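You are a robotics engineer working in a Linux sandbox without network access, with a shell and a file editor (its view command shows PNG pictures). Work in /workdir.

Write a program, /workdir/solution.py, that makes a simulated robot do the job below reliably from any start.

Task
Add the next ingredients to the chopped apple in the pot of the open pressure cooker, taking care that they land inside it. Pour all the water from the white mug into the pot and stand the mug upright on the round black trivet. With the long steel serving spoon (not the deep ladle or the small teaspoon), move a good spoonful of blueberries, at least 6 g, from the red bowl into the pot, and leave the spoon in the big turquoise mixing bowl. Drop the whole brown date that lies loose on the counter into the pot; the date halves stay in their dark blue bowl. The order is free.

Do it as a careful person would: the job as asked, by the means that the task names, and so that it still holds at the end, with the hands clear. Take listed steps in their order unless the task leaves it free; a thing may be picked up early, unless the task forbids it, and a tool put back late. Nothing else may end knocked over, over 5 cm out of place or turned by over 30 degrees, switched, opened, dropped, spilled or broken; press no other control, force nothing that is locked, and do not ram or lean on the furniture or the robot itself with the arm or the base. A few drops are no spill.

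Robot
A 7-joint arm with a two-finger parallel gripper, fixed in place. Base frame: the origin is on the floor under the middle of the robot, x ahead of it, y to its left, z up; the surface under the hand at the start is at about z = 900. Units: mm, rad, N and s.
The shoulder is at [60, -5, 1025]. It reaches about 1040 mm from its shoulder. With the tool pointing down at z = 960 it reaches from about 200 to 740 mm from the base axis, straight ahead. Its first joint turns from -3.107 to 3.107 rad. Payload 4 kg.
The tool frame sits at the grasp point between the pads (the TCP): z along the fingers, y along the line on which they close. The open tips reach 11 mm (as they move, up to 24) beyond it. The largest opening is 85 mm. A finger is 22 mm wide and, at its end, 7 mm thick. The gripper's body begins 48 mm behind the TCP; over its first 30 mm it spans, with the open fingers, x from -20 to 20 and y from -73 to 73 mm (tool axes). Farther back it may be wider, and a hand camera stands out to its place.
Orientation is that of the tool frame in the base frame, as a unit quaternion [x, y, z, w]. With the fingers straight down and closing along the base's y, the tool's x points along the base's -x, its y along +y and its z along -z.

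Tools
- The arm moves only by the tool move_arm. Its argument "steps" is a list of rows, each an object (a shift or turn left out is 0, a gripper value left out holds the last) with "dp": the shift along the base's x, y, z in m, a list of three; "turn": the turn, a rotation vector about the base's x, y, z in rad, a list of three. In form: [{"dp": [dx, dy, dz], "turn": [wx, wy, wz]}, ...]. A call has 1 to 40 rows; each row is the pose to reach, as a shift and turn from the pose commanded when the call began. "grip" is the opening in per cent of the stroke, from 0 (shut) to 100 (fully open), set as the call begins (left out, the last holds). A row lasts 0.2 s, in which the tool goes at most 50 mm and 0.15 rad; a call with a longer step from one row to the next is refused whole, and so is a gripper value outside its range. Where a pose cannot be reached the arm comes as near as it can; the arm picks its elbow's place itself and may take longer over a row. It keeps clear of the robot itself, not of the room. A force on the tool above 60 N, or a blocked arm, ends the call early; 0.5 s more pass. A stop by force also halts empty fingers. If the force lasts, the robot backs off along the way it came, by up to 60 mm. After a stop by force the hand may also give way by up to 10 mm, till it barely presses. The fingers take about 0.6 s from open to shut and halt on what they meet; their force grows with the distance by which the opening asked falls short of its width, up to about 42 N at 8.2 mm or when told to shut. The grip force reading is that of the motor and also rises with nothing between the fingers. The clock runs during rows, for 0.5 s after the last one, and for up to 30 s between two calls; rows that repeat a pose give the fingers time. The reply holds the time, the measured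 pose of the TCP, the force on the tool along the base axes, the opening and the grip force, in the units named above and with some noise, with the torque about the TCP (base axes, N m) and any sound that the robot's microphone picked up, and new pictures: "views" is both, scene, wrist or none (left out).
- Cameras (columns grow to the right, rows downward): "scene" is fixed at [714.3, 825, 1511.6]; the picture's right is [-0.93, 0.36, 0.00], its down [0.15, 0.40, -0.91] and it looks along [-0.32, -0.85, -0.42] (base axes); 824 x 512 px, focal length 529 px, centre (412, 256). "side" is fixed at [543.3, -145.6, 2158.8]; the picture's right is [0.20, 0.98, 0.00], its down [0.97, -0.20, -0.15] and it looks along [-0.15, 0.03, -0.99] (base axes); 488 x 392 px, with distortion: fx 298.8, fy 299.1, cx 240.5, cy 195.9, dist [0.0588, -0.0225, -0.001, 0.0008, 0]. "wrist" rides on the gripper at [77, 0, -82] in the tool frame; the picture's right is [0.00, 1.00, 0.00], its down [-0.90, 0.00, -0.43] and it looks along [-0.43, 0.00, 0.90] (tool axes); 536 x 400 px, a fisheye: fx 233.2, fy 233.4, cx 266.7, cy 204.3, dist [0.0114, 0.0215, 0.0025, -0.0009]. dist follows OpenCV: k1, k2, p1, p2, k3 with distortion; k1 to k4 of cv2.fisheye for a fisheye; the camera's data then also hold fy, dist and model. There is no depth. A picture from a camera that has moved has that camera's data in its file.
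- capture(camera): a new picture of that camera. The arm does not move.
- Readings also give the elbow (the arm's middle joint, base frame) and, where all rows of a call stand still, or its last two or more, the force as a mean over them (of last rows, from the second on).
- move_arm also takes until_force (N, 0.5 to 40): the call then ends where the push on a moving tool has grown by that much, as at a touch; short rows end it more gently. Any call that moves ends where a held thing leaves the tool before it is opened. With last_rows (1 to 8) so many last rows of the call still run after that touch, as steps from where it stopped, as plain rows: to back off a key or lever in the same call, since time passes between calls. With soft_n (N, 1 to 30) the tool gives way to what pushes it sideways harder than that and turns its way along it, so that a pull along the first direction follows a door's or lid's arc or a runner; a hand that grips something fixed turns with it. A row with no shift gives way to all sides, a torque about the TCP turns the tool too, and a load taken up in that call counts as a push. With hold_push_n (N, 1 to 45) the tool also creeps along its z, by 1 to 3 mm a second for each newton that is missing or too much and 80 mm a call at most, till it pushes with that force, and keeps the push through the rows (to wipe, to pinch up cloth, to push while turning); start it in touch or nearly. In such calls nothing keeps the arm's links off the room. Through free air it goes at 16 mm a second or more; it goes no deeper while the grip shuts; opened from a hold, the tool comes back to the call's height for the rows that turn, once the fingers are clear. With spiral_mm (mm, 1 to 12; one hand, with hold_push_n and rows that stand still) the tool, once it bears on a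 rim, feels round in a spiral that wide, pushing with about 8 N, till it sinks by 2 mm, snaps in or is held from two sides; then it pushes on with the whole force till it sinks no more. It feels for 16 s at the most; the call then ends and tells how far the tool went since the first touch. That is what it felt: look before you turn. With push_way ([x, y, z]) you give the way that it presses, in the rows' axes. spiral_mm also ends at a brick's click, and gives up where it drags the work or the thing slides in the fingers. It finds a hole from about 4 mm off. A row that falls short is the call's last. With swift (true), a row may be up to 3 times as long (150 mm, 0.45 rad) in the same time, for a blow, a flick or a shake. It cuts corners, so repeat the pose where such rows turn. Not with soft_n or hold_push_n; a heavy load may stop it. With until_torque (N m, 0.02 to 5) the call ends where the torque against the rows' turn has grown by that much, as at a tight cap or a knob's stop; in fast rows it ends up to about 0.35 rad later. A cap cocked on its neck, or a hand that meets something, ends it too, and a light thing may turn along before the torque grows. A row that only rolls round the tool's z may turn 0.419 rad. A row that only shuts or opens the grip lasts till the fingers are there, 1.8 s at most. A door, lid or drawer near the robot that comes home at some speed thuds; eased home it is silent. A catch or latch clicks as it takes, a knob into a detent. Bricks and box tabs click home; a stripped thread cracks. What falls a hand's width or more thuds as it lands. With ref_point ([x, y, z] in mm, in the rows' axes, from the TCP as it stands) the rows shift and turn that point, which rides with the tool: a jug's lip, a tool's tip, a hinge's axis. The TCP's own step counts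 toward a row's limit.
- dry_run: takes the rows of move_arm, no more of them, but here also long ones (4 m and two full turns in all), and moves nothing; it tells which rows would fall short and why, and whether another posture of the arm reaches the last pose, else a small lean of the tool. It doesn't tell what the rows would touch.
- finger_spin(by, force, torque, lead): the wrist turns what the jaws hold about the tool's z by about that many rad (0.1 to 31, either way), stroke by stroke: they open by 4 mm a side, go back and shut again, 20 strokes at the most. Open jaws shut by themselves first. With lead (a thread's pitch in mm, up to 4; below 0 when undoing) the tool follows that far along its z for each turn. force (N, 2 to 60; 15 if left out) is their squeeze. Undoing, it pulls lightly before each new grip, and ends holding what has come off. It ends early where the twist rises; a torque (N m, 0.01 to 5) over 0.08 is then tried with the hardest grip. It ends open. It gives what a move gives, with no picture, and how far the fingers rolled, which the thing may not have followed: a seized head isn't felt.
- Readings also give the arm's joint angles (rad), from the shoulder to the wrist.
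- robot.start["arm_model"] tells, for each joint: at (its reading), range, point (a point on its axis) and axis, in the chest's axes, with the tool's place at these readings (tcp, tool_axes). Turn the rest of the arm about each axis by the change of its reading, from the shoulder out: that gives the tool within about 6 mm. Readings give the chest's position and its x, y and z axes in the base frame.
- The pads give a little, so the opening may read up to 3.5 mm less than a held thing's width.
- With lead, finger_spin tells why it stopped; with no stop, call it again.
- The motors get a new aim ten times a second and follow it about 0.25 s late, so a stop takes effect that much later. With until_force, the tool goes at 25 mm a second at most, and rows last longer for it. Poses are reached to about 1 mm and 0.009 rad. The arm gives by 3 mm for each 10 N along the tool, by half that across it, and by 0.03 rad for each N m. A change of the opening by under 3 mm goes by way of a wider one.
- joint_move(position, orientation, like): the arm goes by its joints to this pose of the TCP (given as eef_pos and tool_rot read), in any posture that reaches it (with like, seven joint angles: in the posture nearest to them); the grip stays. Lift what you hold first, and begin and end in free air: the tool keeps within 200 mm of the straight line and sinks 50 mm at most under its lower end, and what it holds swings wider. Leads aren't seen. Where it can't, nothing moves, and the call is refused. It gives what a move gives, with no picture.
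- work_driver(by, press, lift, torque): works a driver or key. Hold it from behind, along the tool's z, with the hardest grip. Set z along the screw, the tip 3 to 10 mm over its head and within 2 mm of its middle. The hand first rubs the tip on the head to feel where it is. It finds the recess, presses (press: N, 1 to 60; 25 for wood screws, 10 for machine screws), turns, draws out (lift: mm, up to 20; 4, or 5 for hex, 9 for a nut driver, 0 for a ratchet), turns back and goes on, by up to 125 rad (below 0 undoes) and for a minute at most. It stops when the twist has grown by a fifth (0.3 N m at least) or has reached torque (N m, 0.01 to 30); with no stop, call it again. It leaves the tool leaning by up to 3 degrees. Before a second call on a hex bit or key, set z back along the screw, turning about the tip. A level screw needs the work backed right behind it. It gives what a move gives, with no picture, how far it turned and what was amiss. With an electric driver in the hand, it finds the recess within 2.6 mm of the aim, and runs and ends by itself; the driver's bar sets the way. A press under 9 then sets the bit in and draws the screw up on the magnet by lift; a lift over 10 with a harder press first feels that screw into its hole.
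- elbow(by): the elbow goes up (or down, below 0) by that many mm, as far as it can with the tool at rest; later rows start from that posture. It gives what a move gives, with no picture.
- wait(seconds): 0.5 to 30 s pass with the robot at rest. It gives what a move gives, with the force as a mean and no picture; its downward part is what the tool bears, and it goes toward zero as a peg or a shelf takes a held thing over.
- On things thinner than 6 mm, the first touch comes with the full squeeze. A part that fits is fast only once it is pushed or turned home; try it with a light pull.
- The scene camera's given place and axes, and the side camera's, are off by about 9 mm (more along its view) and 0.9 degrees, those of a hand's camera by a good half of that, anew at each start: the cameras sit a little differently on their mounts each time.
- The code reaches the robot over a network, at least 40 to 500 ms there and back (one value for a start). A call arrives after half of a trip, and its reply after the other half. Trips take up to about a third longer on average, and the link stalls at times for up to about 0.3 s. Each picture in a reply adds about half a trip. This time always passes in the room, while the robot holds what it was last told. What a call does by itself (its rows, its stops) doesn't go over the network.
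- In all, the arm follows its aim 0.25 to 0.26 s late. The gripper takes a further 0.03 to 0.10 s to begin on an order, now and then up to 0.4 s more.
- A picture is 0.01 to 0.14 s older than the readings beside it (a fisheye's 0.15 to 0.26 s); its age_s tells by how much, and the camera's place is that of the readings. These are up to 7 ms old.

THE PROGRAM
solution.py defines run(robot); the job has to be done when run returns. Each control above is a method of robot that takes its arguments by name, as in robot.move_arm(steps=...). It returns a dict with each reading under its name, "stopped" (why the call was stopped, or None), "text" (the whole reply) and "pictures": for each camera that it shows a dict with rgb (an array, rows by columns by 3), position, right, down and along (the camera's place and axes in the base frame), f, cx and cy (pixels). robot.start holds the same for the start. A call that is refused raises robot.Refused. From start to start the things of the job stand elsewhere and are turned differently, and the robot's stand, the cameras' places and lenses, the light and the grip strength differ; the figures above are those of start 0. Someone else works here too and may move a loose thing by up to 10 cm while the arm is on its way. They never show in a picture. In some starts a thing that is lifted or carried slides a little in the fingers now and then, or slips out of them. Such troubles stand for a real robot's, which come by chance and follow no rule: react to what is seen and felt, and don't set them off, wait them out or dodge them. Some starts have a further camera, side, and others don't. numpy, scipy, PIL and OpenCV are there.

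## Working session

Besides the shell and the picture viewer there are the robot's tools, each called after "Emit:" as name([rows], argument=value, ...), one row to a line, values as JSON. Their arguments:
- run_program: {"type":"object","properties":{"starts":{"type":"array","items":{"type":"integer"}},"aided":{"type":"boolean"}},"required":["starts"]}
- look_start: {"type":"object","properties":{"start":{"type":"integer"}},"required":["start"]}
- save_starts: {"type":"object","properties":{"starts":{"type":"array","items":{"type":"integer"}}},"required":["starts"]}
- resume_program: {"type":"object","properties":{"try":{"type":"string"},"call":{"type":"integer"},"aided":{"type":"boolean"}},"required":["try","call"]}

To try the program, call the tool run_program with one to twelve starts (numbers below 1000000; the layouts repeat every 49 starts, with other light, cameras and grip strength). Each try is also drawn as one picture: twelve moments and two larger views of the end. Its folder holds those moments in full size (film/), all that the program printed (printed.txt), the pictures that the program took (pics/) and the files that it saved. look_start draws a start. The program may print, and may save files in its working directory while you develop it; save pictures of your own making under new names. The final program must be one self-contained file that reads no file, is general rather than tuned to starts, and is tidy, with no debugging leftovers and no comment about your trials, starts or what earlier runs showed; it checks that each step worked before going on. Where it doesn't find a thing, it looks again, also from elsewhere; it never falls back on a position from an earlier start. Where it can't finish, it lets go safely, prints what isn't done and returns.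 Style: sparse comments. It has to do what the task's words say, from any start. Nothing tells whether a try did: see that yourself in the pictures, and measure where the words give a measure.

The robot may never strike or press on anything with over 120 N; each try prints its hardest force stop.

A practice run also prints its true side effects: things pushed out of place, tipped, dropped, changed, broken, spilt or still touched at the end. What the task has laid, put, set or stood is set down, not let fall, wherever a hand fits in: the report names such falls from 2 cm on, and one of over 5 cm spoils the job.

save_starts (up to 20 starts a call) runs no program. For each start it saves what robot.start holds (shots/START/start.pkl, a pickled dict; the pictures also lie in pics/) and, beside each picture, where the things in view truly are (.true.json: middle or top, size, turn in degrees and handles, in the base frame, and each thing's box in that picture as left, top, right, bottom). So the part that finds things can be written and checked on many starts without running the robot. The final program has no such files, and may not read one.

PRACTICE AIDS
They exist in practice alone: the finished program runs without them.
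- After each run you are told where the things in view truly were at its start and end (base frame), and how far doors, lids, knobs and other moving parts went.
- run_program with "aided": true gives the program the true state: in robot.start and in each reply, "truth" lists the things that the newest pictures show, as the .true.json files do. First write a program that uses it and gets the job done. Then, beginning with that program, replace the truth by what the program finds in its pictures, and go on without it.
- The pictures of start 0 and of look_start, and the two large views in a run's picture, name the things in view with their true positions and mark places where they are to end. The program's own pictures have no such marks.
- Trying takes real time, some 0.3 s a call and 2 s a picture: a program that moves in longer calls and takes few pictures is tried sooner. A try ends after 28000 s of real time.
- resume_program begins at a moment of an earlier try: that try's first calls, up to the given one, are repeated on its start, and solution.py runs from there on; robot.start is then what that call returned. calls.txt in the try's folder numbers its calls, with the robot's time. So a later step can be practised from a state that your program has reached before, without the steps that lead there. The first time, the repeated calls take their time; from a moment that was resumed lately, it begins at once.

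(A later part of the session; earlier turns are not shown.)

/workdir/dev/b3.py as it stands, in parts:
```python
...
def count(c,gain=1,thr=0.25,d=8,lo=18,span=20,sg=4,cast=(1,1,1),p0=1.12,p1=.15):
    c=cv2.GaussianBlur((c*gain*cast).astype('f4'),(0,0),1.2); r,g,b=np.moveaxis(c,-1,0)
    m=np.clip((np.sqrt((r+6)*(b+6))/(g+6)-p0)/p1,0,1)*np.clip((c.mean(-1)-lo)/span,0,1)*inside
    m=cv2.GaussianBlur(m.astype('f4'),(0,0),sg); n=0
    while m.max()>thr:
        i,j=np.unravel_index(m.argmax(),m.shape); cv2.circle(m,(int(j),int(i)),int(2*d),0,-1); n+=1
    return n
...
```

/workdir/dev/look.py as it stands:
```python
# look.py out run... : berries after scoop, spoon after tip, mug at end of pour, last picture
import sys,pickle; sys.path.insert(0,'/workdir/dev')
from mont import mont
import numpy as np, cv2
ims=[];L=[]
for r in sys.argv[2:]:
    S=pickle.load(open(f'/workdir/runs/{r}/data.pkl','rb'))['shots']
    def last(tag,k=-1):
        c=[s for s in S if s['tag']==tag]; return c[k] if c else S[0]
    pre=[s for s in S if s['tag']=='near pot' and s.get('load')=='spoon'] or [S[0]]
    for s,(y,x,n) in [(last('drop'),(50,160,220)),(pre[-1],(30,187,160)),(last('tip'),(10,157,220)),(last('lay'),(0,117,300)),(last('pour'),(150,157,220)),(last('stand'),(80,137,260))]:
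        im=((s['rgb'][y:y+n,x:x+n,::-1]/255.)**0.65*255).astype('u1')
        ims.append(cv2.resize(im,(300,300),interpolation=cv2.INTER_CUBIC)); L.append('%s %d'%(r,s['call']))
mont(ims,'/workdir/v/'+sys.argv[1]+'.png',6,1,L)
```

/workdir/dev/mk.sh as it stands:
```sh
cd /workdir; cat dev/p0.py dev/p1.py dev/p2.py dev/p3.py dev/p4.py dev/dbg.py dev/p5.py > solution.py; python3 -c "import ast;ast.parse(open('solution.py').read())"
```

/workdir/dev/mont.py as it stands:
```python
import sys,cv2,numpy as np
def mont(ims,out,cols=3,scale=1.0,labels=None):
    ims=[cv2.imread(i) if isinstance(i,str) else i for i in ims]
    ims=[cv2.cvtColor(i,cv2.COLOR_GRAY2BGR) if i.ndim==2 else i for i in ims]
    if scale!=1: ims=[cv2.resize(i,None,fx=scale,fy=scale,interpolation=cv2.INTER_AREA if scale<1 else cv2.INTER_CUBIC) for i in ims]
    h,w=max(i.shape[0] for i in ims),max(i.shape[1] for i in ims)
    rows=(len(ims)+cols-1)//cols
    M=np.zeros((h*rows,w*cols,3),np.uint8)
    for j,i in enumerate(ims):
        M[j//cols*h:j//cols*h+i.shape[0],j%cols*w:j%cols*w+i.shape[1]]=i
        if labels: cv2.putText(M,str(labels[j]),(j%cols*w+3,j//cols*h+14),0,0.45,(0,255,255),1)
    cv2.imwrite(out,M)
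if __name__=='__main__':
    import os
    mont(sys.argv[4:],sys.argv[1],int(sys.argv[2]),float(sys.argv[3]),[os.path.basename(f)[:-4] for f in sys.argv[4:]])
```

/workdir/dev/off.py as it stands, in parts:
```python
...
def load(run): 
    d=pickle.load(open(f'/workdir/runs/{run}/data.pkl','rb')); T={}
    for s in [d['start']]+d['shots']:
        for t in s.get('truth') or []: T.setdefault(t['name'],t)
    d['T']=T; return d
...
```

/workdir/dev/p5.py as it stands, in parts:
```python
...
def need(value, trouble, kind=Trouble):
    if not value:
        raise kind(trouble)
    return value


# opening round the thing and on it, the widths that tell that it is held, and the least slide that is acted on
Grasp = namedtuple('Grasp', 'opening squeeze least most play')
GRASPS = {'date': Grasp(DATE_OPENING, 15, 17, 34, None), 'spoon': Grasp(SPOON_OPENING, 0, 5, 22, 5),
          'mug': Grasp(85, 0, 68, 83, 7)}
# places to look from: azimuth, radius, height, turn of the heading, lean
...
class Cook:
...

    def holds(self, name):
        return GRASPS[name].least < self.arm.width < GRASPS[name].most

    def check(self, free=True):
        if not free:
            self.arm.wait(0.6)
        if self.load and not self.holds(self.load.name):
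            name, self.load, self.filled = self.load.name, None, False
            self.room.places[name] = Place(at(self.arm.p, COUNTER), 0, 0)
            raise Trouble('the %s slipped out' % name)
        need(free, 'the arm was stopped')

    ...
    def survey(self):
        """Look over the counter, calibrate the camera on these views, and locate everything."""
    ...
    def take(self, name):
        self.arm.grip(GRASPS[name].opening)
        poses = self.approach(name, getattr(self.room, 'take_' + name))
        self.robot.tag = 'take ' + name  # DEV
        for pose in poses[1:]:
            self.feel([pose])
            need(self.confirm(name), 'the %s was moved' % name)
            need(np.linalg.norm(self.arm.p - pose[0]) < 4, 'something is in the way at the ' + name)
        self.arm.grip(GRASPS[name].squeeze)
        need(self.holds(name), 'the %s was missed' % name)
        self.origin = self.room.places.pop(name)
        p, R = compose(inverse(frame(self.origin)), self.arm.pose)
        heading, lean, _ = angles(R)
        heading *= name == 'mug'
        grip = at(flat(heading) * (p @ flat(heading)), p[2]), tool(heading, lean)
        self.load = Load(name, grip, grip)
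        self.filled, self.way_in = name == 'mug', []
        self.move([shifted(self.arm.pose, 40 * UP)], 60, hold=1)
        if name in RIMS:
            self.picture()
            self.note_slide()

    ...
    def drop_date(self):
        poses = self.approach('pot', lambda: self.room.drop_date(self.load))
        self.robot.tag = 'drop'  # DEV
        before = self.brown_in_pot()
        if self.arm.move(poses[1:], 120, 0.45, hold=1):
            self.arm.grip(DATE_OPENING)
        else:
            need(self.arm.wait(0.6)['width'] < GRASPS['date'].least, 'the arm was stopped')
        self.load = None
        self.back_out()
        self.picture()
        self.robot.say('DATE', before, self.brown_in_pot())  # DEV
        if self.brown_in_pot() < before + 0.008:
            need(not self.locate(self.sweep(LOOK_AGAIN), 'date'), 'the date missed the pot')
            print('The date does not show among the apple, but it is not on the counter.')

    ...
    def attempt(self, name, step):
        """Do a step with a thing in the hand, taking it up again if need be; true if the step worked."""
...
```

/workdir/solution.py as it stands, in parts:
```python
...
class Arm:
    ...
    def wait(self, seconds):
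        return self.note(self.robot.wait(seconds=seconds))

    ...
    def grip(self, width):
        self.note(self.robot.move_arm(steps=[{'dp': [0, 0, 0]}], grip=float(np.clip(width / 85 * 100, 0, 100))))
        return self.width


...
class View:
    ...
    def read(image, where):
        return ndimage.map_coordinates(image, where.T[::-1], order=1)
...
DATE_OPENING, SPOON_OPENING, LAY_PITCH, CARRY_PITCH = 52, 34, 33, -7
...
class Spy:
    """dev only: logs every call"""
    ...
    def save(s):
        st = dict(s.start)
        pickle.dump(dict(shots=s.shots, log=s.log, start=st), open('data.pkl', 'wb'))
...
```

```bash
cd /workdir; for s in 1 2 5 10 11 13; do echo "== $s"; grep -E "^(TROUBLE|COUNT|LAID|WEIGHT|REFUSED|calib)" runs/017_start$s/log.txt | cut -c1-110 | tr '\n' ';'; echo; done; python3 dev/look.py a 017_start{1,2,5,10,11,13}
```

```text
== 1
REFUSED joint_move it found no way there; nothing moved;calib 987 [ 2.56000e-03 -1.36300e-02 -1.39000e-03 -2.25319e+00  4.93309e+00;COUNT 19;COUNT 0;LAID 0.7873993515968323;WEIGHT 4.58 2.98;
== 2
REFUSED joint_move it found no way there; nothing moved;calib 1225 [ 8.10000e-04  5.30000e-04 -6.28000e-03  3.34819e+00  1.17314e+00;REFUSED joint_move it found no way there; nothing moved;COUNT 20;COUNT 0;LAID 0.8040603995323181;TROUBLE the arm was stopped;WEIGHT 4.57 2.87;REFUSED joint_move it found no way there; nothing moved;REFUSED joint_move it found no way there; nothing moved;REFUSED joint_move it found no way there; nothing moved;REFUSED joint_move it found no way there; nothing moved;REFUSED joint_move it found no way there; nothing moved;REFUSED joint_move it found no way there; nothing moved;
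== 5
REFUSED joint_move it found no way there; nothing moved;calib 991 [-9.91000e-03  6.60000e-04  2.69000e-03 -1.12990e-01 -3.34761e+00;TROUBLE the spoon slipped out;COUNT 19;COUNT 0;LAID 0.8001366257667542;WEIGHT 4.62 2.75;REFUSED joint_move it found no way there; nothing moved;REFUSED joint_move it found no way there; nothing moved;
== 10
REFUSED joint_move it found no way there; nothing moved;calib 1099 [ 0.00667  0.00788 -0.00476  0.56805  0.91371  2.3622 ];COUNT 16;COUNT 0;LAID 0.801558792591095;TROUBLE the mug slipped out;WEIGHT 4.54 2.87;
== 11
REFUSED joint_move it found no way there; nothing moved;calib 1197 [ 9.88000e-03 -3.11000e-03  1.28000e-02 -3.77095e+00 -3.17503e+00;REFUSED joint_move it found no way there; nothing moved;COUNT 16;COUNT 0;LAID 0.8087732195854187;WEIGHT 4.78 2.97;
== 13
REFUSED joint_move it found no way there; nothing moved;calib 993 [-4.68000e-03  2.46000e-03 -4.27000e-03  6.53500e-01 -6.80690e-01;COUNT 19;COUNT 0;LAID 0.8059996962547302;WEIGHT 4.77 2.94;
```

View /workdir/v/a.png

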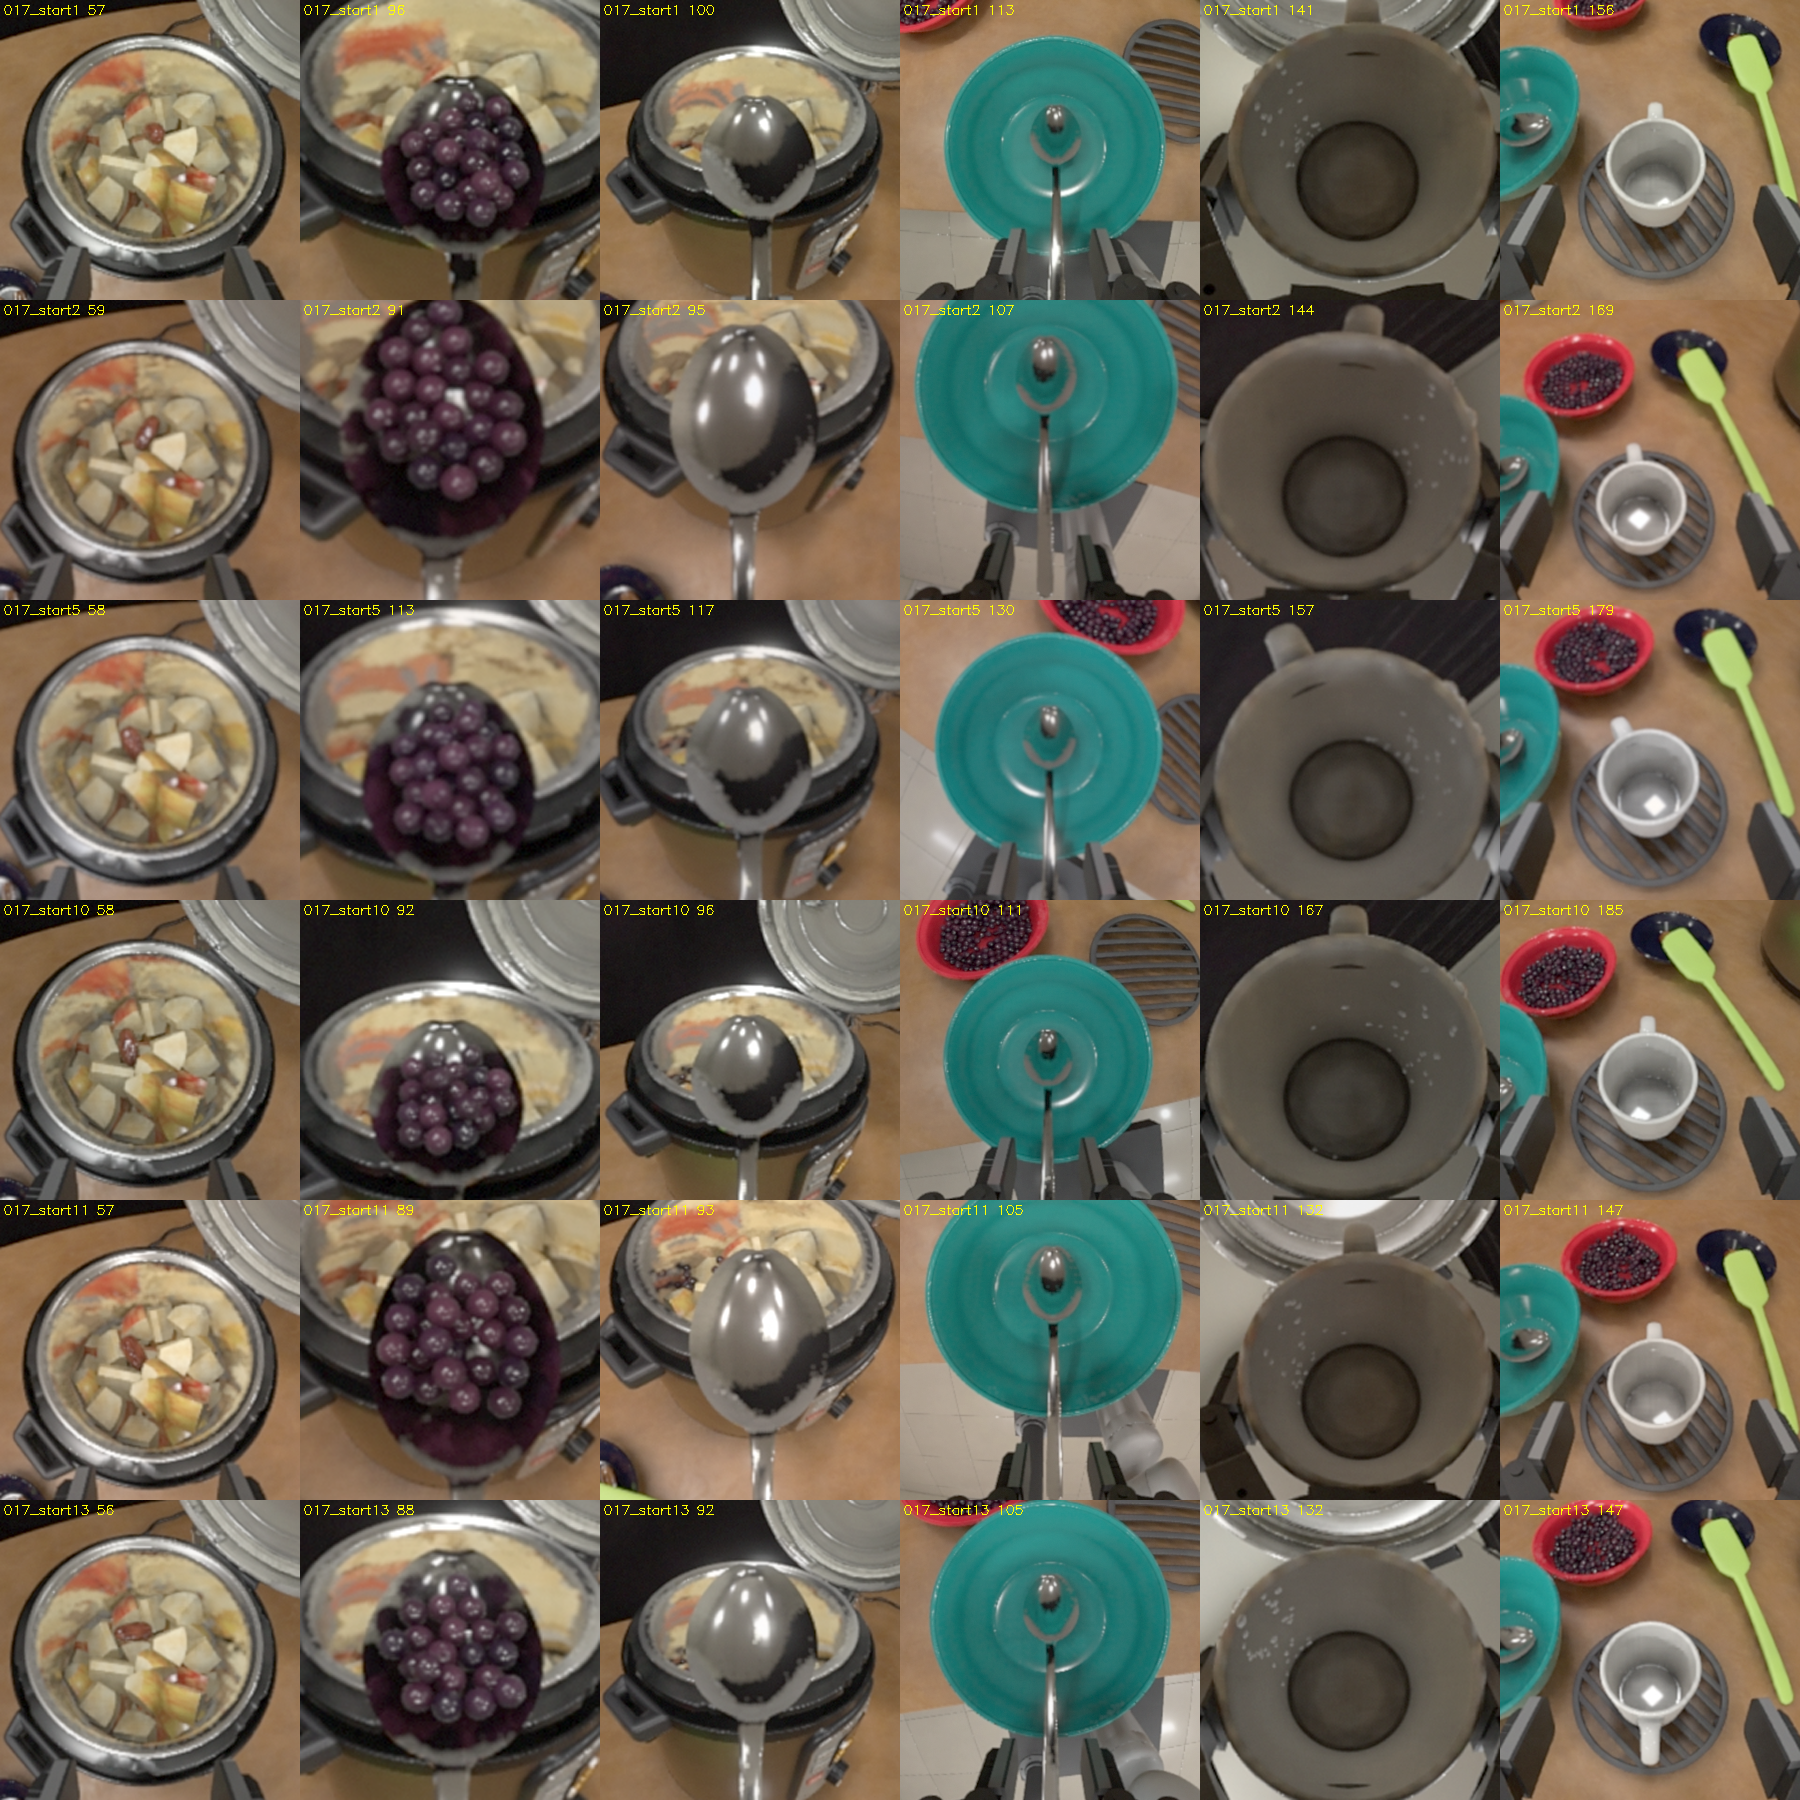

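```bash
cd /workdir; for r in 007_start7 012_start0 012_start4 014_start3 014_start8; do python3 - $r <<'E'
import pickle,sys
d=pickle.load(open(f'/workdir/runs/{sys.argv[1]}/data.pkl','rb'))
print(sys.argv[1],[(r['width'],r['finger_force']) for n,t,k,r in d['log'] if 'width' in r and 17<r['width']<27][:4])
E
done; python3 - <<'E'
import pickle
for s in (1,2,5,10,11,13):
    d=pickle.load(open(f'/workdir/runs/017_start{s}/data.pkl','rb'))
    print(s,[(t['size'],t['tilt'],t['centre'][2]) for q in d['shots'] if q['tag'] in('take date','near pot','drop') for t in q['truth'] if t['name']=='date'][:5], max(r.get('finger_force',0) for n,t,k,r in d['log']))
E
```

```text
007_start7 [(20.9, 18.9), (20.9, 19.0), (20.9, 19.1), (20.9, 18.7)]
012_start0 [(20.3, 19.6), (20.3, 20.0), (20.7, 20.1), (20.7, 20.0)]
012_start4 [(21.3, 15.5), (21.3, 15.8), (21.3, 15.8), (21.3, 15.6)]
014_start3 [(20.6, 19.0), (20.6, 19.1), (20.6, 19.1), (20.6, 18.5)]
014_start8 [(20.7, 14.3), (21.4, 14.8), (21.4, 14.3), (21.4, 14.0)]
1 [([42.0, 25.0, 19.0], 0, 910.0), ([42.0, 25.0, 19.0], 0, 910.0), ([42.0, 25.0, 19.0], 35, 1246.0), ([42.0, 25.0, 19.0], 76, 1058.0), ([42.0, 25.0, 19.0], 76, 1058.0)] 26.5
2 [([42.0, 25.0, 19.0], 0, 910.0), ([42.0, 25.0, 19.0], 0, 910.0), ([42.0, 25.0, 19.0], 35, 1244.0), ([42.0, 25.0, 19.0], 68, 1056.0), ([42.0, 25.0, 19.0], 68, 1056.0)] 30.4
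5 [([42.0, 25.0, 19.0], 0, 910.0), ([42.0, 25.0, 19.0], 0, 910.0), ([42.0, 25.0, 19.0], 40, 1244.0), ([42.0, 25.0, 19.0], 32, 1052.0), ([42.0, 25.0, 19.0], 32, 1052.0)] 44.1
10 [([42.0, 25.0, 19.0], 0, 910.0), ([42.0, 25.0, 19.0], 0, 910.0), ([42.0, 25.0, 19.0], 35, 1243.0), ([42.0, 25.0, 19.0], 72, 1053.0), ([42.0, 25.0, 19.0], 72, 1053.0)] 37.2
11 [([42.0, 25.0, 19.0], 0, 910.0), ([42.0, 25.0, 19.0], 0, 910.0), ([42.0, 25.0, 19.0], 35, 1244.0), ([42.0, 25.0, 19.0], 144, 1052.0), ([42.0, 25.0, 19.0], 144, 1052.0)] 23.4
13 [([42.0, 25.0, 19.0], 0, 910.0), ([42.0, 25.0, 19.0], 0, 910.0), ([42.0, 25.0, 19.0], 36, 1242.0), ([42.0, 25.0, 19.0], 160, 1051.0), ([42.0, 25.0, 19.0], 160, 1051.0)] 36.4
```

```bash
cd /workdir; python3 - <<'E'
def sub(old, new, path='dev/p5.py'):
    s=open(path).read(); assert s.count(old)==1, (s.count(old), old); open(path,'w').write(s.replace(old,new))
sub('''# opening round the thing and on it, the widths that tell that it is held, and the least slide that is acted on
Grasp = namedtuple('Grasp', 'opening squeeze least most play')
GRASPS = {'date': Grasp(DATE_OPENING, 15, 17, 34, None), 'spoon': Grasp(SPOON_OPENING, 0, 5, 22, 5),
          'mug': Grasp(85, 0, 68, 83, 7)}''','''# opening round the thing, those to try on it (a date is soft), the widths it may have, and the least slide that is acted on
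Grasp = namedtuple('Grasp', 'opening squeezes least most play')
GRASPS = {'date': Grasp(DATE_OPENING, [21, 19, 17], 16, 34, None), 'spoon': Grasp(SPOON_OPENING, [0], 5, 22, 5),
          'mug': Grasp(85, [0], 68, 83, 7)}''')
sub('''    def holds(self, name):
        return GRASPS[name].least < self.arm.width < GRASPS[name].most
''','''    def holds(self, name, force=1.0):
        return GRASPS[name].least < self.arm.width < GRASPS[name].most and self.arm.reply['finger_force'] > force
''')
sub('''        self.arm.grip(GRASPS[name].squeeze)
        need(self.holds(name), 'the %s was missed' % name)
''','''        for width in GRASPS[name].squeezes:
            self.arm.grip(width)
            if self.holds(name, 3.0):
                break
        need(self.holds(name), 'the %s was missed' % name)
''')
sub('''            need(self.arm.wait(0.6)['width'] < GRASPS['date'].least, 'the arm was stopped')
''','''            self.arm.wait(0.6)
            need(not self.holds('date'), 'the arm was stopped')
''')
E
sh dev/mk.sh; cat >> solution.py <<'E'


def run(robot):
    robot = Spy(robot); c = Cook(robot)
    try:
        c.survey(); print(c.attempt('date', c.drop_date))
    finally: robot.save()
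E
sed -n '/^LAID/,/^WEIGHT/p' runs/017_start2/log.txt | sed -E 's/, /,/g; s/ M\[[^]]*\]//' | cut -c1-250
```

```text
LAID 0.8040603995323181
  #108 move t228 p[276.1,126.7,1096.4] h13 l-11 b-0 F[0.3,0.4,-0.4] w85.1 f0.0 q[0.6,-0.0,0.1,1.7,-0.0,1.6,-0.2] 
  #109 join t231 p[503.9,-112.6,1111.9] h-31 l3 b-0 F[0.5,-0.7,0.0] w85.1 f0.0 q[-0.2,0.3,0.0,1.3,0.0,1.5,-0.3] 
  #110 join t234 p[474.5,-452.4,1125.0] h-64 l13 b0 F[0.2,-1.1,-0.1] w85.1 f0.0 q[-0.8,0.6,0.0,0.8,0.0,1.5,-0.3] 
  #111 join t236 p[443.9,-511.4,1126.2] h-69 l15 b-0 F[-0.6,-0.8,0.4] w85.1 f0.2 q[-0.9,0.7,0.0,0.7,0.1,1.5,-0.3] 
  #112 move t238 p[443.8,-511.9,1126.4] h-69 l15 b-0 F[0.0,-0.1,0.9] w85.1 f0.0 q[-0.9,0.7,0.0,0.7,0.1,1.5,-0.3] 
SEEN find mug mug [ 458.2 -552.6  900. ] yaw 304 score 0.63 err [-0.2 -0.4] dyaw 0
  #114 join t240 p[443.9,-511.8,1126.4] h-69 l15 b-0 F[-0.9,-0.5,-0.6] w85.1 f0.0 q[-0.9,0.7,0.0,0.7,0.1,1.5,-0.3] 
  #115 join t243 p[434.4,-510.8,1093.2] h-62 l28 b0 F[0.4,0.0,0.0] w85.1 f0.0 q[-0.9,0.4,0.0,1.3,0.1,1.0,-0.2] 
  #116 join t246 p[425.3,-508.6,1059.5] h-55 l42 b-0 F[0.0,-0.1,0.3] w85.1 f0.0 q[-0.9,0.3,-0.0,1.7,0.0,0.4,-0.0] 
  #117 join t253 p[415.9,-507.0,1025.0] h-47 l55 b-0 F[0.2,-0.5,-0.2] w85.1 f0.0 q[-1.1,0.3,-0.0,2.0,-2.2,0.2,2.4] 
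  #118 join t254 p[415.8,-507.2,1025.2] h-47 l55 b-0 F[0.3,0.1,0.2] w85.1 f0.1 q[-1.1,0.3,-0.0,2.0,-2.2,0.2,2.4] 
  #119 move t256 p[415.9,-507.0,1021.3] h-47 l55 b-0 F[-0.1,-0.3,0.0] w85.1 f0.0 q[-1.0,0.4,0.0,2.0,-2.2,0.2,2.4] 
SEEN near mug mug [ 460.3 -552.6  900. ] yaw 304 score 0.38 err [ 1.9 -0.4] dyaw 0
  #121 move t259 p[430.3,-520.3,976.2] h-47 l55 b0 F[0.2,0.2,-0.3] w85.1 f0.0 q[-0.9,0.5,0.2,2.0,-2.4,0.4,2.5] 
SEEN take mug mug [ 459.8 -551.7  900. ] yaw 304 score 0.39 err [1.4 0.5] dyaw 0
  #123 move t262 p[458.4,-551.4,970.9] h-47 l55 b0 F[-0.9,-0.7,0.4] w85.1 f0.0 q[-0.9,0.6,0.1,1.9,-2.4,0.3,2.5] 
SEEN take mug mug [ 458.7 -554.4  900. ] yaw 304 score 0.72 err [ 0.3 -2.1] dyaw 0
  #125 move t265 p[458.5,-551.0,971.3] h-47 l55 b0 F[-1.6,0.2,-1.1] w78.8 f29.4 q[-0.9,0.6,0.1,1.9,-2.4,0.3,2.5] 
  #126 move t267 p[458.1,-551.9,1010.9] h-47 l55 b0 F[-0.1,0.0,-5.0] w78.8 f29.7 q[-1.0,0.5,-0.0,1.8,-2.2,0.2,2.3] 
HELD take mug mug score 0.68 slide 3.0  | [-0.  1. -0.] dtilt -0 | [ 1. -0. -2.] dtilt -0
  dry every row is in reach
  #129 move t277 p[657.2,-204.7,1213.5] h4 l55 b-0 F[0.4,-0.2,-5.0] w78.8 f29.9 q[-1.4,0.8,-1.8,1.4,-2.1,-0.9,2.9] 
SEEN near pot pot [ 831.6 -150.2  900. ] yaw 302 score 0.50 err [-0.4 -0.2] dyaw -1
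HELD near pot mug score 0.75 slide 5.3  | [-1.  0.  0.] dtilt -0 | [-3.  0. -0.] dtilt -3
  #131 wait t281 p[657.2,-204.7,1213.7] h4 l55 b-0 F[0.4,-0.3,-5.2] w78.8 f29.9 q[-1.4,0.8,-1.8,1.4,-2.1,-0.9,2.9] 
  #132 move t285 p[806.7,-196.9,1220.7] h4 l51 b-9 F[0.2,-0.6,-5.4] w78.8 f29.7 q[-0.7,1.1,-1.9,0.9,-1.5,-1.3,3.1] out of reach,approached as far as the arm can: row 15 (row 15: joint 7 at its end (1 is at the shoulder); short by 2.0 mm and 0.052 rad
  #133 wait t287 p[806.3,-196.6,1220.8] h4 l51 b-9 F[-0.1,0.5,-4.8] w78.8 f29.4 q[-0.7,1.1,-1.9,0.9,-1.5,-1.3,3.1] 
TROUBLE the arm was stopped
  #135 move t291 p[657.4,-205.0,1213.7] h4 l55 b0 F[0.1,0.4,-5.0] w78.8 f30.1 q[-1.2,1.1,-2.2,1.4,-1.6,-1.3,2.7] 
  dry every row is in reach
  #137 move t295 p[676.7,-72.0,1214.2] h-11 l56 b0 F[-0.1,0.3,-4.9] w78.8 f29.7 q[-0.9,0.8,-1.9,1.6,-1.5,-1.3,2.1] 
SEEN near pot pot [ 831.6 -150.3  900. ] yaw 302 score 0.67 err [-0.4 -0.3] dyaw -1
HELD near pot mug score 0.74 slide 5.0  | [-1. -0.  1.] dtilt -0 | [-1.  0. -0.] dtilt -4
  #139 move t301 p[823.1,-95.9,1223.3] h-12 l50 b16 F[0.1,0.8,-3.9] w78.8 f30.2 q[-0.6,1.0,-1.8,0.9,-1.6,-1.2,2.4] 
  #140 move t310 p[825.1,-122.1,1212.1] h-101 l-53 b71 F[0.9,0.1,-2.8] w78.8 f29.7 q[-0.8,1.4,-2.3,0.7,-2.1,-1.1,2.1] 
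  #141 move t311 p[826.4,-126.3,1214.2] h-115 l-69 b69 F[0.3,-0.3,-3.1] w78.8 f29.4 q[-0.8,1.4,-2.3,0.7,-2.1,-1.1,2.1] 
  #142 move t314 p[829.1,-152.6,1266.2] h-149 l-108 b42 F[-0.6,0.5,-2.4] w78.8 f29.4 q[-0.8,1.6,-2.4,0.8,-2.3,-0.9,1.8] 
  #143 wait t322 p[829.1,-152.5,1266.3] h-149 l-108 b42 F[-0.3,-0.1,-3.1] w78.8 f29.5 q[-0.8,1.6,-2.4,0.8,-2.3,-0.9,1.8] 
  #145 move t331 p[675.6,-73.2,1214.6] h-11 l55 b0 F[0.1,0.7,-3.0] w78.8 f29.5 q[-0.9,0.8,-1.9,1.6,-1.5,-1.3,2.1] 
  #146 wait t334 p[675.7,-73.3,1214.4] h-11 l55 b0 F[0.1,-0.2,-2.9] w78.8 f29.7 q[-0.9,0.8,-1.9,1.6,-1.5,-1.3,2.1] 
WEIGHT 4.57 2.87
```

Emit:
run_program(starts=[2,10,13], aided=true)

```text
start 2: the program ran to its end; ended at 132 s after 59 calls; force stops 0; side effects: none; picture: runs/018_start2/film.png
truly, at the start (base frame, mm): mug middle [469.0, -568.0, 947.0], turned -56.0 degrees; inner pot middle [832.0, -150.0, 1056.0], turned -57.0 degrees; trivet middle [440.0, -30.0, 909.0], turned -90.0 degrees; serving spoon middle [266.0, -263.0, 911.0], turned -90.0 degrees; blueberry bowl middle [530.0, 190.0, 928.0], turned -90.0 degrees; mixing bowl middle [330.0, 140.0, 943.0], turned -90.0 degrees; date middle [313.0, -77.0, 910.0], turned -88.0 degrees; pressure key middle [709.0, -186.0, 1053.0], slid to -0.0 (shut 0.0, open 2.0); spatula middle [617.0, -35.0, 927.0], turned 64.0 degrees; steam key middle [709.0, -186.0, 1032.0], slid to -0.0 (shut 0.0, open 2.0); stop key middle [709.0, -186.0, 1004.0], slid to -0.0 (shut 0.0, open 2.0); apple piece middle [765.0, -126.0, 1047.0], turned -58.0 degrees; apple piece middle [767.0, -178.0, 1040.0], turned 76.0 degrees; minutes dial middle [719.0, -225.0, 976.0], turned to 0.0 degrees (shut 0.0, open 270.0); simmer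 key middle [751.0, -249.0, 1053.0], slid to -0.0 (shut 0.0, open 2.0); apple piece middle [785.0, -176.0, 1057.0], turned 129.0 degrees
truly, at the end (base frame, mm): mug middle [469.0, -568.0, 947.0], turned -56.0 degrees; inner pot middle [832.0, -150.0, 1056.0], turned -57.0 degrees; trivet middle [440.0, -30.0, 909.0], turned -90.0 degrees; serving spoon middle [266.0, -263.0, 911.0], turned -90.0 degrees; blueberry bowl middle [530.0, 190.0, 928.0], turned -90.0 degrees; mixing bowl middle [330.0, 140.0, 943.0], turned -90.0 degrees; date middle [847.0, -138.0, 1058.0], turned -70.0 degrees; apple piece middle [785.0, -176.0, 1057.0], turned 129.0 degrees; apple piece middle [765.0, -125.0, 1047.0], turned -58.0 degrees; apple piece middle [801.0, -143.0, 1055.0], turned -113.0 degrees; apple piece middle [802.0, -95.0, 1050.0], turned -147.0 degrees; apple piece middle [767.0, -178.0, 1040.0], turned 76.0 degrees; apple piece middle [831.0, -114.0, 1049.0], turned 69.0 degrees; apple piece middle [791.0, -105.0, 1031.0], turned -137.0 degrees; apple piece middle [772.0, -144.0, 1025.0], turned -108.0 degrees; apple piece middle [827.0, -159.0, 1047.0], turned -56.0 degrees
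truly, parts that move: pressure key slides from 0 (shut) to 2 (open) mm: -0 at the start, -0 to -0 on the way, -0 at the end; steam key slides from 0 (shut) to 2 (open) mm: -0 at the start, -0 to -0 on the way, -0 at the end; stop key slides from 0 (shut) to 2 (open) mm: -0 at the start, -0 to -0 on the way, -0 at the end; minutes dial turns from 0 (shut) to 270 (open) degrees: 0 at the start, 0 to 0 on the way, 0 at the end; simmer key slides from 0 (shut) to 2 (open) mm: -0 at the start, -0 to -0 on the way, -0 at the end; dial turns from 0 (shut) to 355 (open) degrees: 0 at the start, 0 to 0 on the way, 0 at the end
True

start 10: the program ran to its end; ended at 124 s after 59 calls; force stops 0; side effects: none; picture: runs/018_start10/film.png
truly, at the start (base frame, mm): mug middle [405.0, -560.0, 947.0], turned -38.0 degrees; inner pot middle [832.0, -200.0, 1056.0], turned -57.0 degrees; trivet middle [440.0, -80.0, 909.0], turned -90.0 degrees; serving spoon middle [405.0, -393.0, 911.0], turned -168.0 degrees; blueberry bowl middle [530.0, 140.0, 928.0], turned -90.0 degrees; mixing bowl middle [330.0, 90.0, 943.0], turned -90.0 degrees; date middle [286.0, -228.0, 910.0], turned -61.0 degrees; spatula middle [617.0, -85.0, 927.0], turned 64.0 degrees; date bowl middle [693.0, 42.0, 919.0], turned -90.0 degrees; date half middle [703.0, 57.0, 912.0], turned 26.0 degrees; date half middle [703.0, 23.0, 912.0], turned 0.0 degrees; apple piece middle [765.0, -176.0, 1047.0], turned -58.0 degrees; pressure key middle [709.0, -236.0, 1053.0], slid to -0.0 (shut 0.0, open 2.0); apple piece middle [802.0, -145.0, 1050.0], turned -147.0 degrees; apple piece middle [791.0, -155.0, 1031.0], turned -137.0 degrees; steam key middle [709.0, -236.0, 1032.0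], slid to -0.0 (shut 0.0, open 2.0)
truly, at the end (base frame, mm): mug middle [405.0, -560.0, 947.0], turned -38.0 degrees; inner pot middle [832.0, -200.0, 1056.0], turned -57.0 degrees; trivet middle [440.0, -80.0, 909.0], turned -90.0 degrees; serving spoon middle [405.0, -393.0, 911.0], turned -168.0 degrees; blueberry bowl middle [530.0, 140.0, 928.0], turned -90.0 degrees; mixing bowl middle [330.0, 90.0, 943.0], turned -90.0 degrees; date middle [865.0, -197.0, 1052.0], turned -91.0 degrees; pressure key middle [709.0, -236.0, 1053.0], slid to -0.0 (shut 0.0, open 2.0); apple piece middle [785.0, -226.0, 1057.0], turned 129.0 degrees; apple piece middle [765.0, -176.0, 1047.0], turned -58.0 degrees; apple piece middle [801.0, -193.0, 1055.0], turned -113.0 degrees; apple piece middle [802.0, -145.0, 1050.0], turned -147.0 degrees; apple piece middle [767.0, -228.0, 1040.0], turned 76.0 degrees; steam key middle [709.0, -236.0, 1032.0], slid to -0.0 (shut 0.0, open 2.0); apple piece middle [831.0, -164.0, 1049.0], turned 71.0 degrees; apple piece middle [791.0, -155.0, 1031.0], turned -137.0 degrees
truly, parts that move: pressure key slides from 0 (shut) to 2 (open) mm: -0 at the start, -0 to -0 on the way, -0 at the end; steam key slides from 0 (shut) to 2 (open) mm: -0 at the start, -0 to -0 on the way, -0 at the end; stop key slides from 0 (shut) to 2 (open) mm: -0 at the start, -0 to -0 on the way, -0 at the end; dial turns from 0 (shut) to 355 (open) degrees: 0 at the start, 0 to 0 on the way, 0 at the end; minutes dial turns from 0 (shut) to 270 (open) degrees: 0 at the start, 0 to 0 on the way, 0 at the end; simmer key slides from 0 (shut) to 2 (open) mm: -0 at the start, -0 to -0 on the way, -0 at the end; warm key slides from 0 (shut) to 2 (open) mm: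 -0 at the start, -0 to -0 on the way, -0 at the end; start key slides from 0 (shut) to 2 (open) mm: -0 at the start, -0 to -0 on the way, -0 at the end
True

start 13: the program ran to its end; ended at 119 s after 57 calls; force stops 0; side effects: none; picture: runs/018_start13/film.png
truly, at the start (base frame, mm): mug middle [439.0, -329.0, 947.0], turned -180.0 degrees; inner pot middle [782.0, -200.0, 1056.0], turned -57.0 degrees; trivet middle [390.0, -80.0, 909.0], turned -90.0 degrees; serving spoon middle [267.0, -394.0, 911.0], turned -86.0 degrees; blueberry bowl middle [480.0, 140.0, 928.0], turned -90.0 degrees; mixing bowl middle [280.0, 90.0, 943.0], turned -90.0 degrees; date middle [347.0, -448.0, 910.0], turned -88.0 degrees; spatula middle [567.0, -85.0, 927.0], turned 64.0 degrees; date bowl middle [643.0, 42.0, 919.0], turned -90.0 degrees; date half middle [653.0, 57.0, 912.0], turned 26.0 degrees; date half middle [653.0, 23.0, 912.0], turned 0.0 degrees; pressure key middle [659.0, -236.0, 1053.0], slid to -0.0 (shut 0.0, open 2.0); steam key middle [659.0, -236.0, 1032.0], slid to -0.0 (shut 0.0, open 2.0); apple piece middle [715.0, -176.0, 1047.0], turned -58.0 degrees; stop key middle [659.0, -236.0, 1004.0], slid to -0.0 (shut 0.0, open 2.0); apple piece middle [752.0, -145.0, 1050.0], turned -147.0 degrees
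truly, at the end (base frame, mm): mug middle [439.0, -329.0, 947.0], turned -180.0 degrees; inner pot middle [782.0, -200.0, 1056.0], turned -57.0 degrees; trivet middle [390.0, -80.0, 909.0], turned -90.0 degrees; serving spoon middle [267.0, -394.0, 911.0], turned -86.0 degrees; blueberry bowl middle [480.0, 140.0, 928.0], turned -90.0 degrees; mixing bowl middle [280.0, 90.0, 943.0], turned -90.0 degrees; date middle [807.0, -203.0, 1056.0], turned -26.0 degrees; pressure key middle [659.0, -236.0, 1053.0], slid to -0.0 (shut 0.0, open 2.0); apple piece middle [735.0, -226.0, 1057.0], turned 129.0 degrees; apple piece middle [715.0, -175.0, 1047.0], turned -58.0 degrees; apple piece middle [751.0, -194.0, 1055.0], turned -113.0 degrees; apple piece middle [752.0, -145.0, 1050.0], turned -147.0 degrees; apple piece middle [717.0, -228.0, 1040.0], turned 76.0 degrees; steam key middle [659.0, -236.0, 1032.0], slid to -0.0 (shut 0.0, open 2.0); apple piece middle [781.0, -164.0, 1049.0], turned 70.0 degrees; apple piece middle [741.0, -155.0, 1031.0], turned -137.0 degrees
truly, parts that move: pressure key slides from 0 (shut) to 2 (open) mm: -0 at the start, -0 to -0 on the way, -0 at the end; steam key slides from 0 (shut) to 2 (open) mm: -0 at the start, -0 to -0 on the way, -0 at the end; stop key slides from 0 (shut) to 2 (open) mm: -0 at the start, -0 to -0 on the way, -0 at the end; simmer key slides from 0 (shut) to 2 (open) mm: -0 at the start, -0 to -0 on the way, -0 at the end; warm key slides from 0 (shut) to 2 (open) mm: -0 at the start, -0 to -0 on the way, -0 at the end; minutes dial turns from 0 (shut) to 270 (open) degrees: 0 at the start, 0 to 0 on the way, 0 at the end; start key slides from 0 (shut) to 2 (open) mm: -0 at the start, -0 to -0 on the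 way, -0 at the end; dial turns from 0 (shut) to 355 (open) degrees: 0 at the start, 0 to 0 on the way, 0 at the end
True
```

```bash
cd /workdir; cat > dev/el.py <<'E'
import pickle,sys,numpy as np
for run in sys.argv[1:]:
    d=pickle.load(open(f'/workdir/runs/{run}/data.pkl','rb'))
    R=[(r['elbow'][2],i+1,t,r['elbow'],np.round(r['joint angles'],1).tolist()) for i,(n,t,k,r) in enumerate(d['log']) if 'elbow' in r]
    print(run,min(R)[1:],'date f',[(r['width'],r['finger_force']) for n,t,k,r in d['log'] if t=='take date' and 'width' in r and r['width']<30][:3])
E
python3 dev/el.py 018_start{2,10,13} 017_start{1,2,5,10,11,13} 014_start{3,8} 012_start{0,4}
for s in 5 10; do n=$(grep -n "TROUBLE" runs/017_start$s/log.txt | head -1 | cut -d: -f1); sed -n "$((n-7)),$((n+9))p" runs/017_start$s/log.txt | sed -E 's/, /,/g; s/ M\[[^]]*\]//; s/ q\[[^]]*\]//' | cut -c1-230; done
```

```text
018_start2 (56, 'drop', [351.7, -62.7, 1323.4], [-0.2, 0.8, -0.0, 0.5, 0.0, 1.2, -0.0]) date f [(23.7, 7.7), (23.7, 7.3)]
018_start10 (55, 'drop', [356.5, -88.3, 1308.3], [-0.3, 0.8, -0.0, 0.4, 0.0, 1.3, 0.0]) date f [(23.5, 5.4), (23.5, 5.7)]
018_start13 (54, 'drop', [302.0, -71.0, 1358.0], [-0.3, 0.6, -0.0, 0.8, 0.0, 1.1, -0.0]) date f [(24.1, 5.9), (23.4, 5.4)]
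017_start1 (125, 'take mug', [133.2, -341.0, 1257.5], [-1.3, 1.0, -0.0, 0.9, -0.8, 1.7, 2.1]) date f [(22.8, 15.6), (22.8, 15.9)]
017_start2 (160, 'near trivet', [33.4, -413.5, 945.7], [1.5, -1.8, 0.1, 1.9, -2.4, -2.0, 3.1]) date f [(21.6, 15.9), (19.5, 17.0)]
017_start5 (155, 'pour', [271.1, -316.9, 1201.9], [-1.0, 1.1, -1.4, 1.1, -0.6, 0.6, -0.8]) date f [(20.4, 20.4), (20.4, 20.4)]
017_start10 (166, 'pour', [332.3, -272.1, 1188.0], [-0.8, 1.2, -0.8, 0.4, -0.9, 1.3, -1.0]) date f [(19.5, 17.6), (19.5, 17.0)]
017_start11 (130, 'pour', [369.7, 157.7, 1258.5], [0.5, 1.0, 0.8, 0.9, 1.2, 1.2, 0.8]) date f [(22.5, 12.7), (22.5, 13.7)]
017_start13 (130, 'pour', [406.6, 133.9, 1219.3], [0.4, 1.1, 0.8, 0.7, 1.1, 1.3, 0.8]) date f [(20.2, 18.3), (20.2, 18.0)]
014_start3 (132, 'pour', [389.8, 157.7, 1231.4], [0.5, 1.0, 0.8, 0.8, 1.2, 1.3, 0.7]) date f [(20.6, 19.0), (20.6, 19.1)]
014_start8 (129, 'pour', [368.2, 136.5, 1270.9], [0.4, 0.9, 0.6, 0.9, 1.3, 1.3, 0.7]) date f [(20.7, 14.3), (21.4, 14.8)]
012_start0 (125, 'pour', [423.0, 80.8, 1221.9], [0.2, 1.1, 0.1, 0.5, 1.4, 1.6, 0.5]) date f [(20.3, 19.6), (20.3, 20.0)]
012_start4 (150, 'pour', [416.6, 92.0, 1227.3], [0.3, 1.1, 0.3, 0.5, 1.3, 1.4, 0.4]) date f [(21.3, 15.5), (21.3, 15.8)]
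SEEN near spoon spoon [ 336.8 -277.5  900. ] yaw 99 score 0.69 err [-0.2  1.5] dyaw -0
  #71 move t145 p[338.1,-281.3,969.2] h99 l35 b-0 F[-0.4,0.6,-0.1] w34.4 f0.1 
SEEN take spoon spoon [ 336.7 -277.4  900. ] yaw 99 score 0.64 err [-0.3  1.6] dyaw -0
  #73 move t148 p[337.6,-281.0,928.8] h99 l35 b0 F[-0.3,-0.1,0.3] w34.4 f0.0 
SEEN take spoon spoon [ 336.9 -277.4  900. ] yaw 99 score 0.59 err [-0.1  1.6] dyaw -0
  #75 move t150 p[337.5,-281.0,929.2] h99 l35 b0 F[0.3,0.4,-0.4] w9.8 f43.7 
  #76 move t152 p[337.3,-280.6,969.0] h99 l35 b0 F[0.8,-0.3,-0.3] w0.0 f32.3 
TROUBLE the spoon slipped out
  #78 move t153 p[337.4,-280.6,969.0] h99 l35 b0 F[-0.7,0.0,-0.2] w34.1 f0.0 
  #79 move t155 p[336.5,-280.4,1036.0] h99 l35 b0 F[0.0,0.3,-0.4] w34.1 f0.1 
  #80 join t158 p[331.2,-268.4,1058.3] h46 l28 b0 F[0.2,-0.5,-0.2] w34.1 f0.1 
  #81 join t162 p[324.6,-257.1,1080.8] h-7 l21 b0 F[0.3,-0.7,0.4] w34.1 f0.1 
  #82 join t166 p[318.6,-248.3,1097.7] h-47 l16 b0 F[-0.3,0.4,0.2] w34.1 f0.0 
  #83 join t168 p[317.9,-245.0,1103.1] h-61 l15 b0 F[-0.3,-0.1,0.3] w34.1 f0.1 
  #84 move t169 p[316.3,-245.5,1103.4] h-60 l15 b0 F[0.1,-0.3,-0.6] w34.1 f0.0 
SEEN find spoon spoon [ 338.8 -286.   900. ] yaw 98 score 0.79 err [-0.2  2. ] dyaw -1
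  #86 join t174 p[322.6,-255.9,1086.5] h-21 l20 b0 F[-0.2,-0.2,0.3] w34.1 f0.1 
SEEN take mug mug [ 390.8 -549.3  900. ] yaw 322 score 0.86 err [ 0.8 -1. ] dyaw 0
  #129 move t254 p[389.9,-548.3,971.8] h-38 l55 b0 F[0.1,-1.2,2.8] w77.0 f36.9 
  #130 move t256 p[389.5,-548.7,1010.9] h-38 l55 b0 F[0.5,0.5,-4.7] w77.0 f37.2 
HELD take mug mug score 0.76 slide 2.2  | [-1.  1. -1.] dtilt -0 | [ 0. -0. -0.] dtilt -0
  dry every row is in reach
  #133 move t260 p[388.5,-549.4,1116.3] h-38 l55 b-0 F[-0.5,-0.4,0.6] w0.2 f28.5 stopped in row 7: the held thing left the tool; the commanded pose is now the measured one
  #134 wait t261 p[388.9,-549.1,1112.9] h-38 l55 b-0 F[0.5,-0.1,-0.3] w0.2 f29.0 
TROUBLE the mug slipped out
  #136 move t263 p[388.9,-549.1,1112.8] h-38 l55 b-0 F[-0.2,-0.7,0.0] w85.0 f0.1 
  #137 join t264 p[388.9,-549.1,1112.8] h-38 l55 b-0 F[-0.1,-0.6,0.6] w85.0 f0.1 
  #138 join t268 p[385.1,-535.3,1117.2] h-50 l42 b-0 F[0.2,-0.6,0.9] w85.0 f0.0 
  #139 join t270 p[380.9,-521.9,1121.2] h-62 l29 b-0 F[0.3,0.5,0.0] w85.0 f0.1 
  #140 join t272 p[377.2,-508.0,1126.1] h-74 l15 b0 F[0.2,-0.1,-0.1] w85.0 f0.0 
  #141 move t274 p[376.2,-507.5,1126.0] h-74 l15 b0 F[-0.3,0.5,-0.1] w85.0 f0.0 
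SEEN find mug mug [ 387.6 -545.2  900. ] yaw 324 score 0.65 err [0.7 0.3] dyaw 1
  #143 join t275 p[376.3,-507.5,1125.8] h-74 l15 b0 F[0.0,-0.5,-0.1] w85.0 f0.1 
  #144 join t278 p[362.7,-507.9,1092.8] h-61 l28 b0 F[0.0,0.5,0.2] w85.0 f0.1 
```

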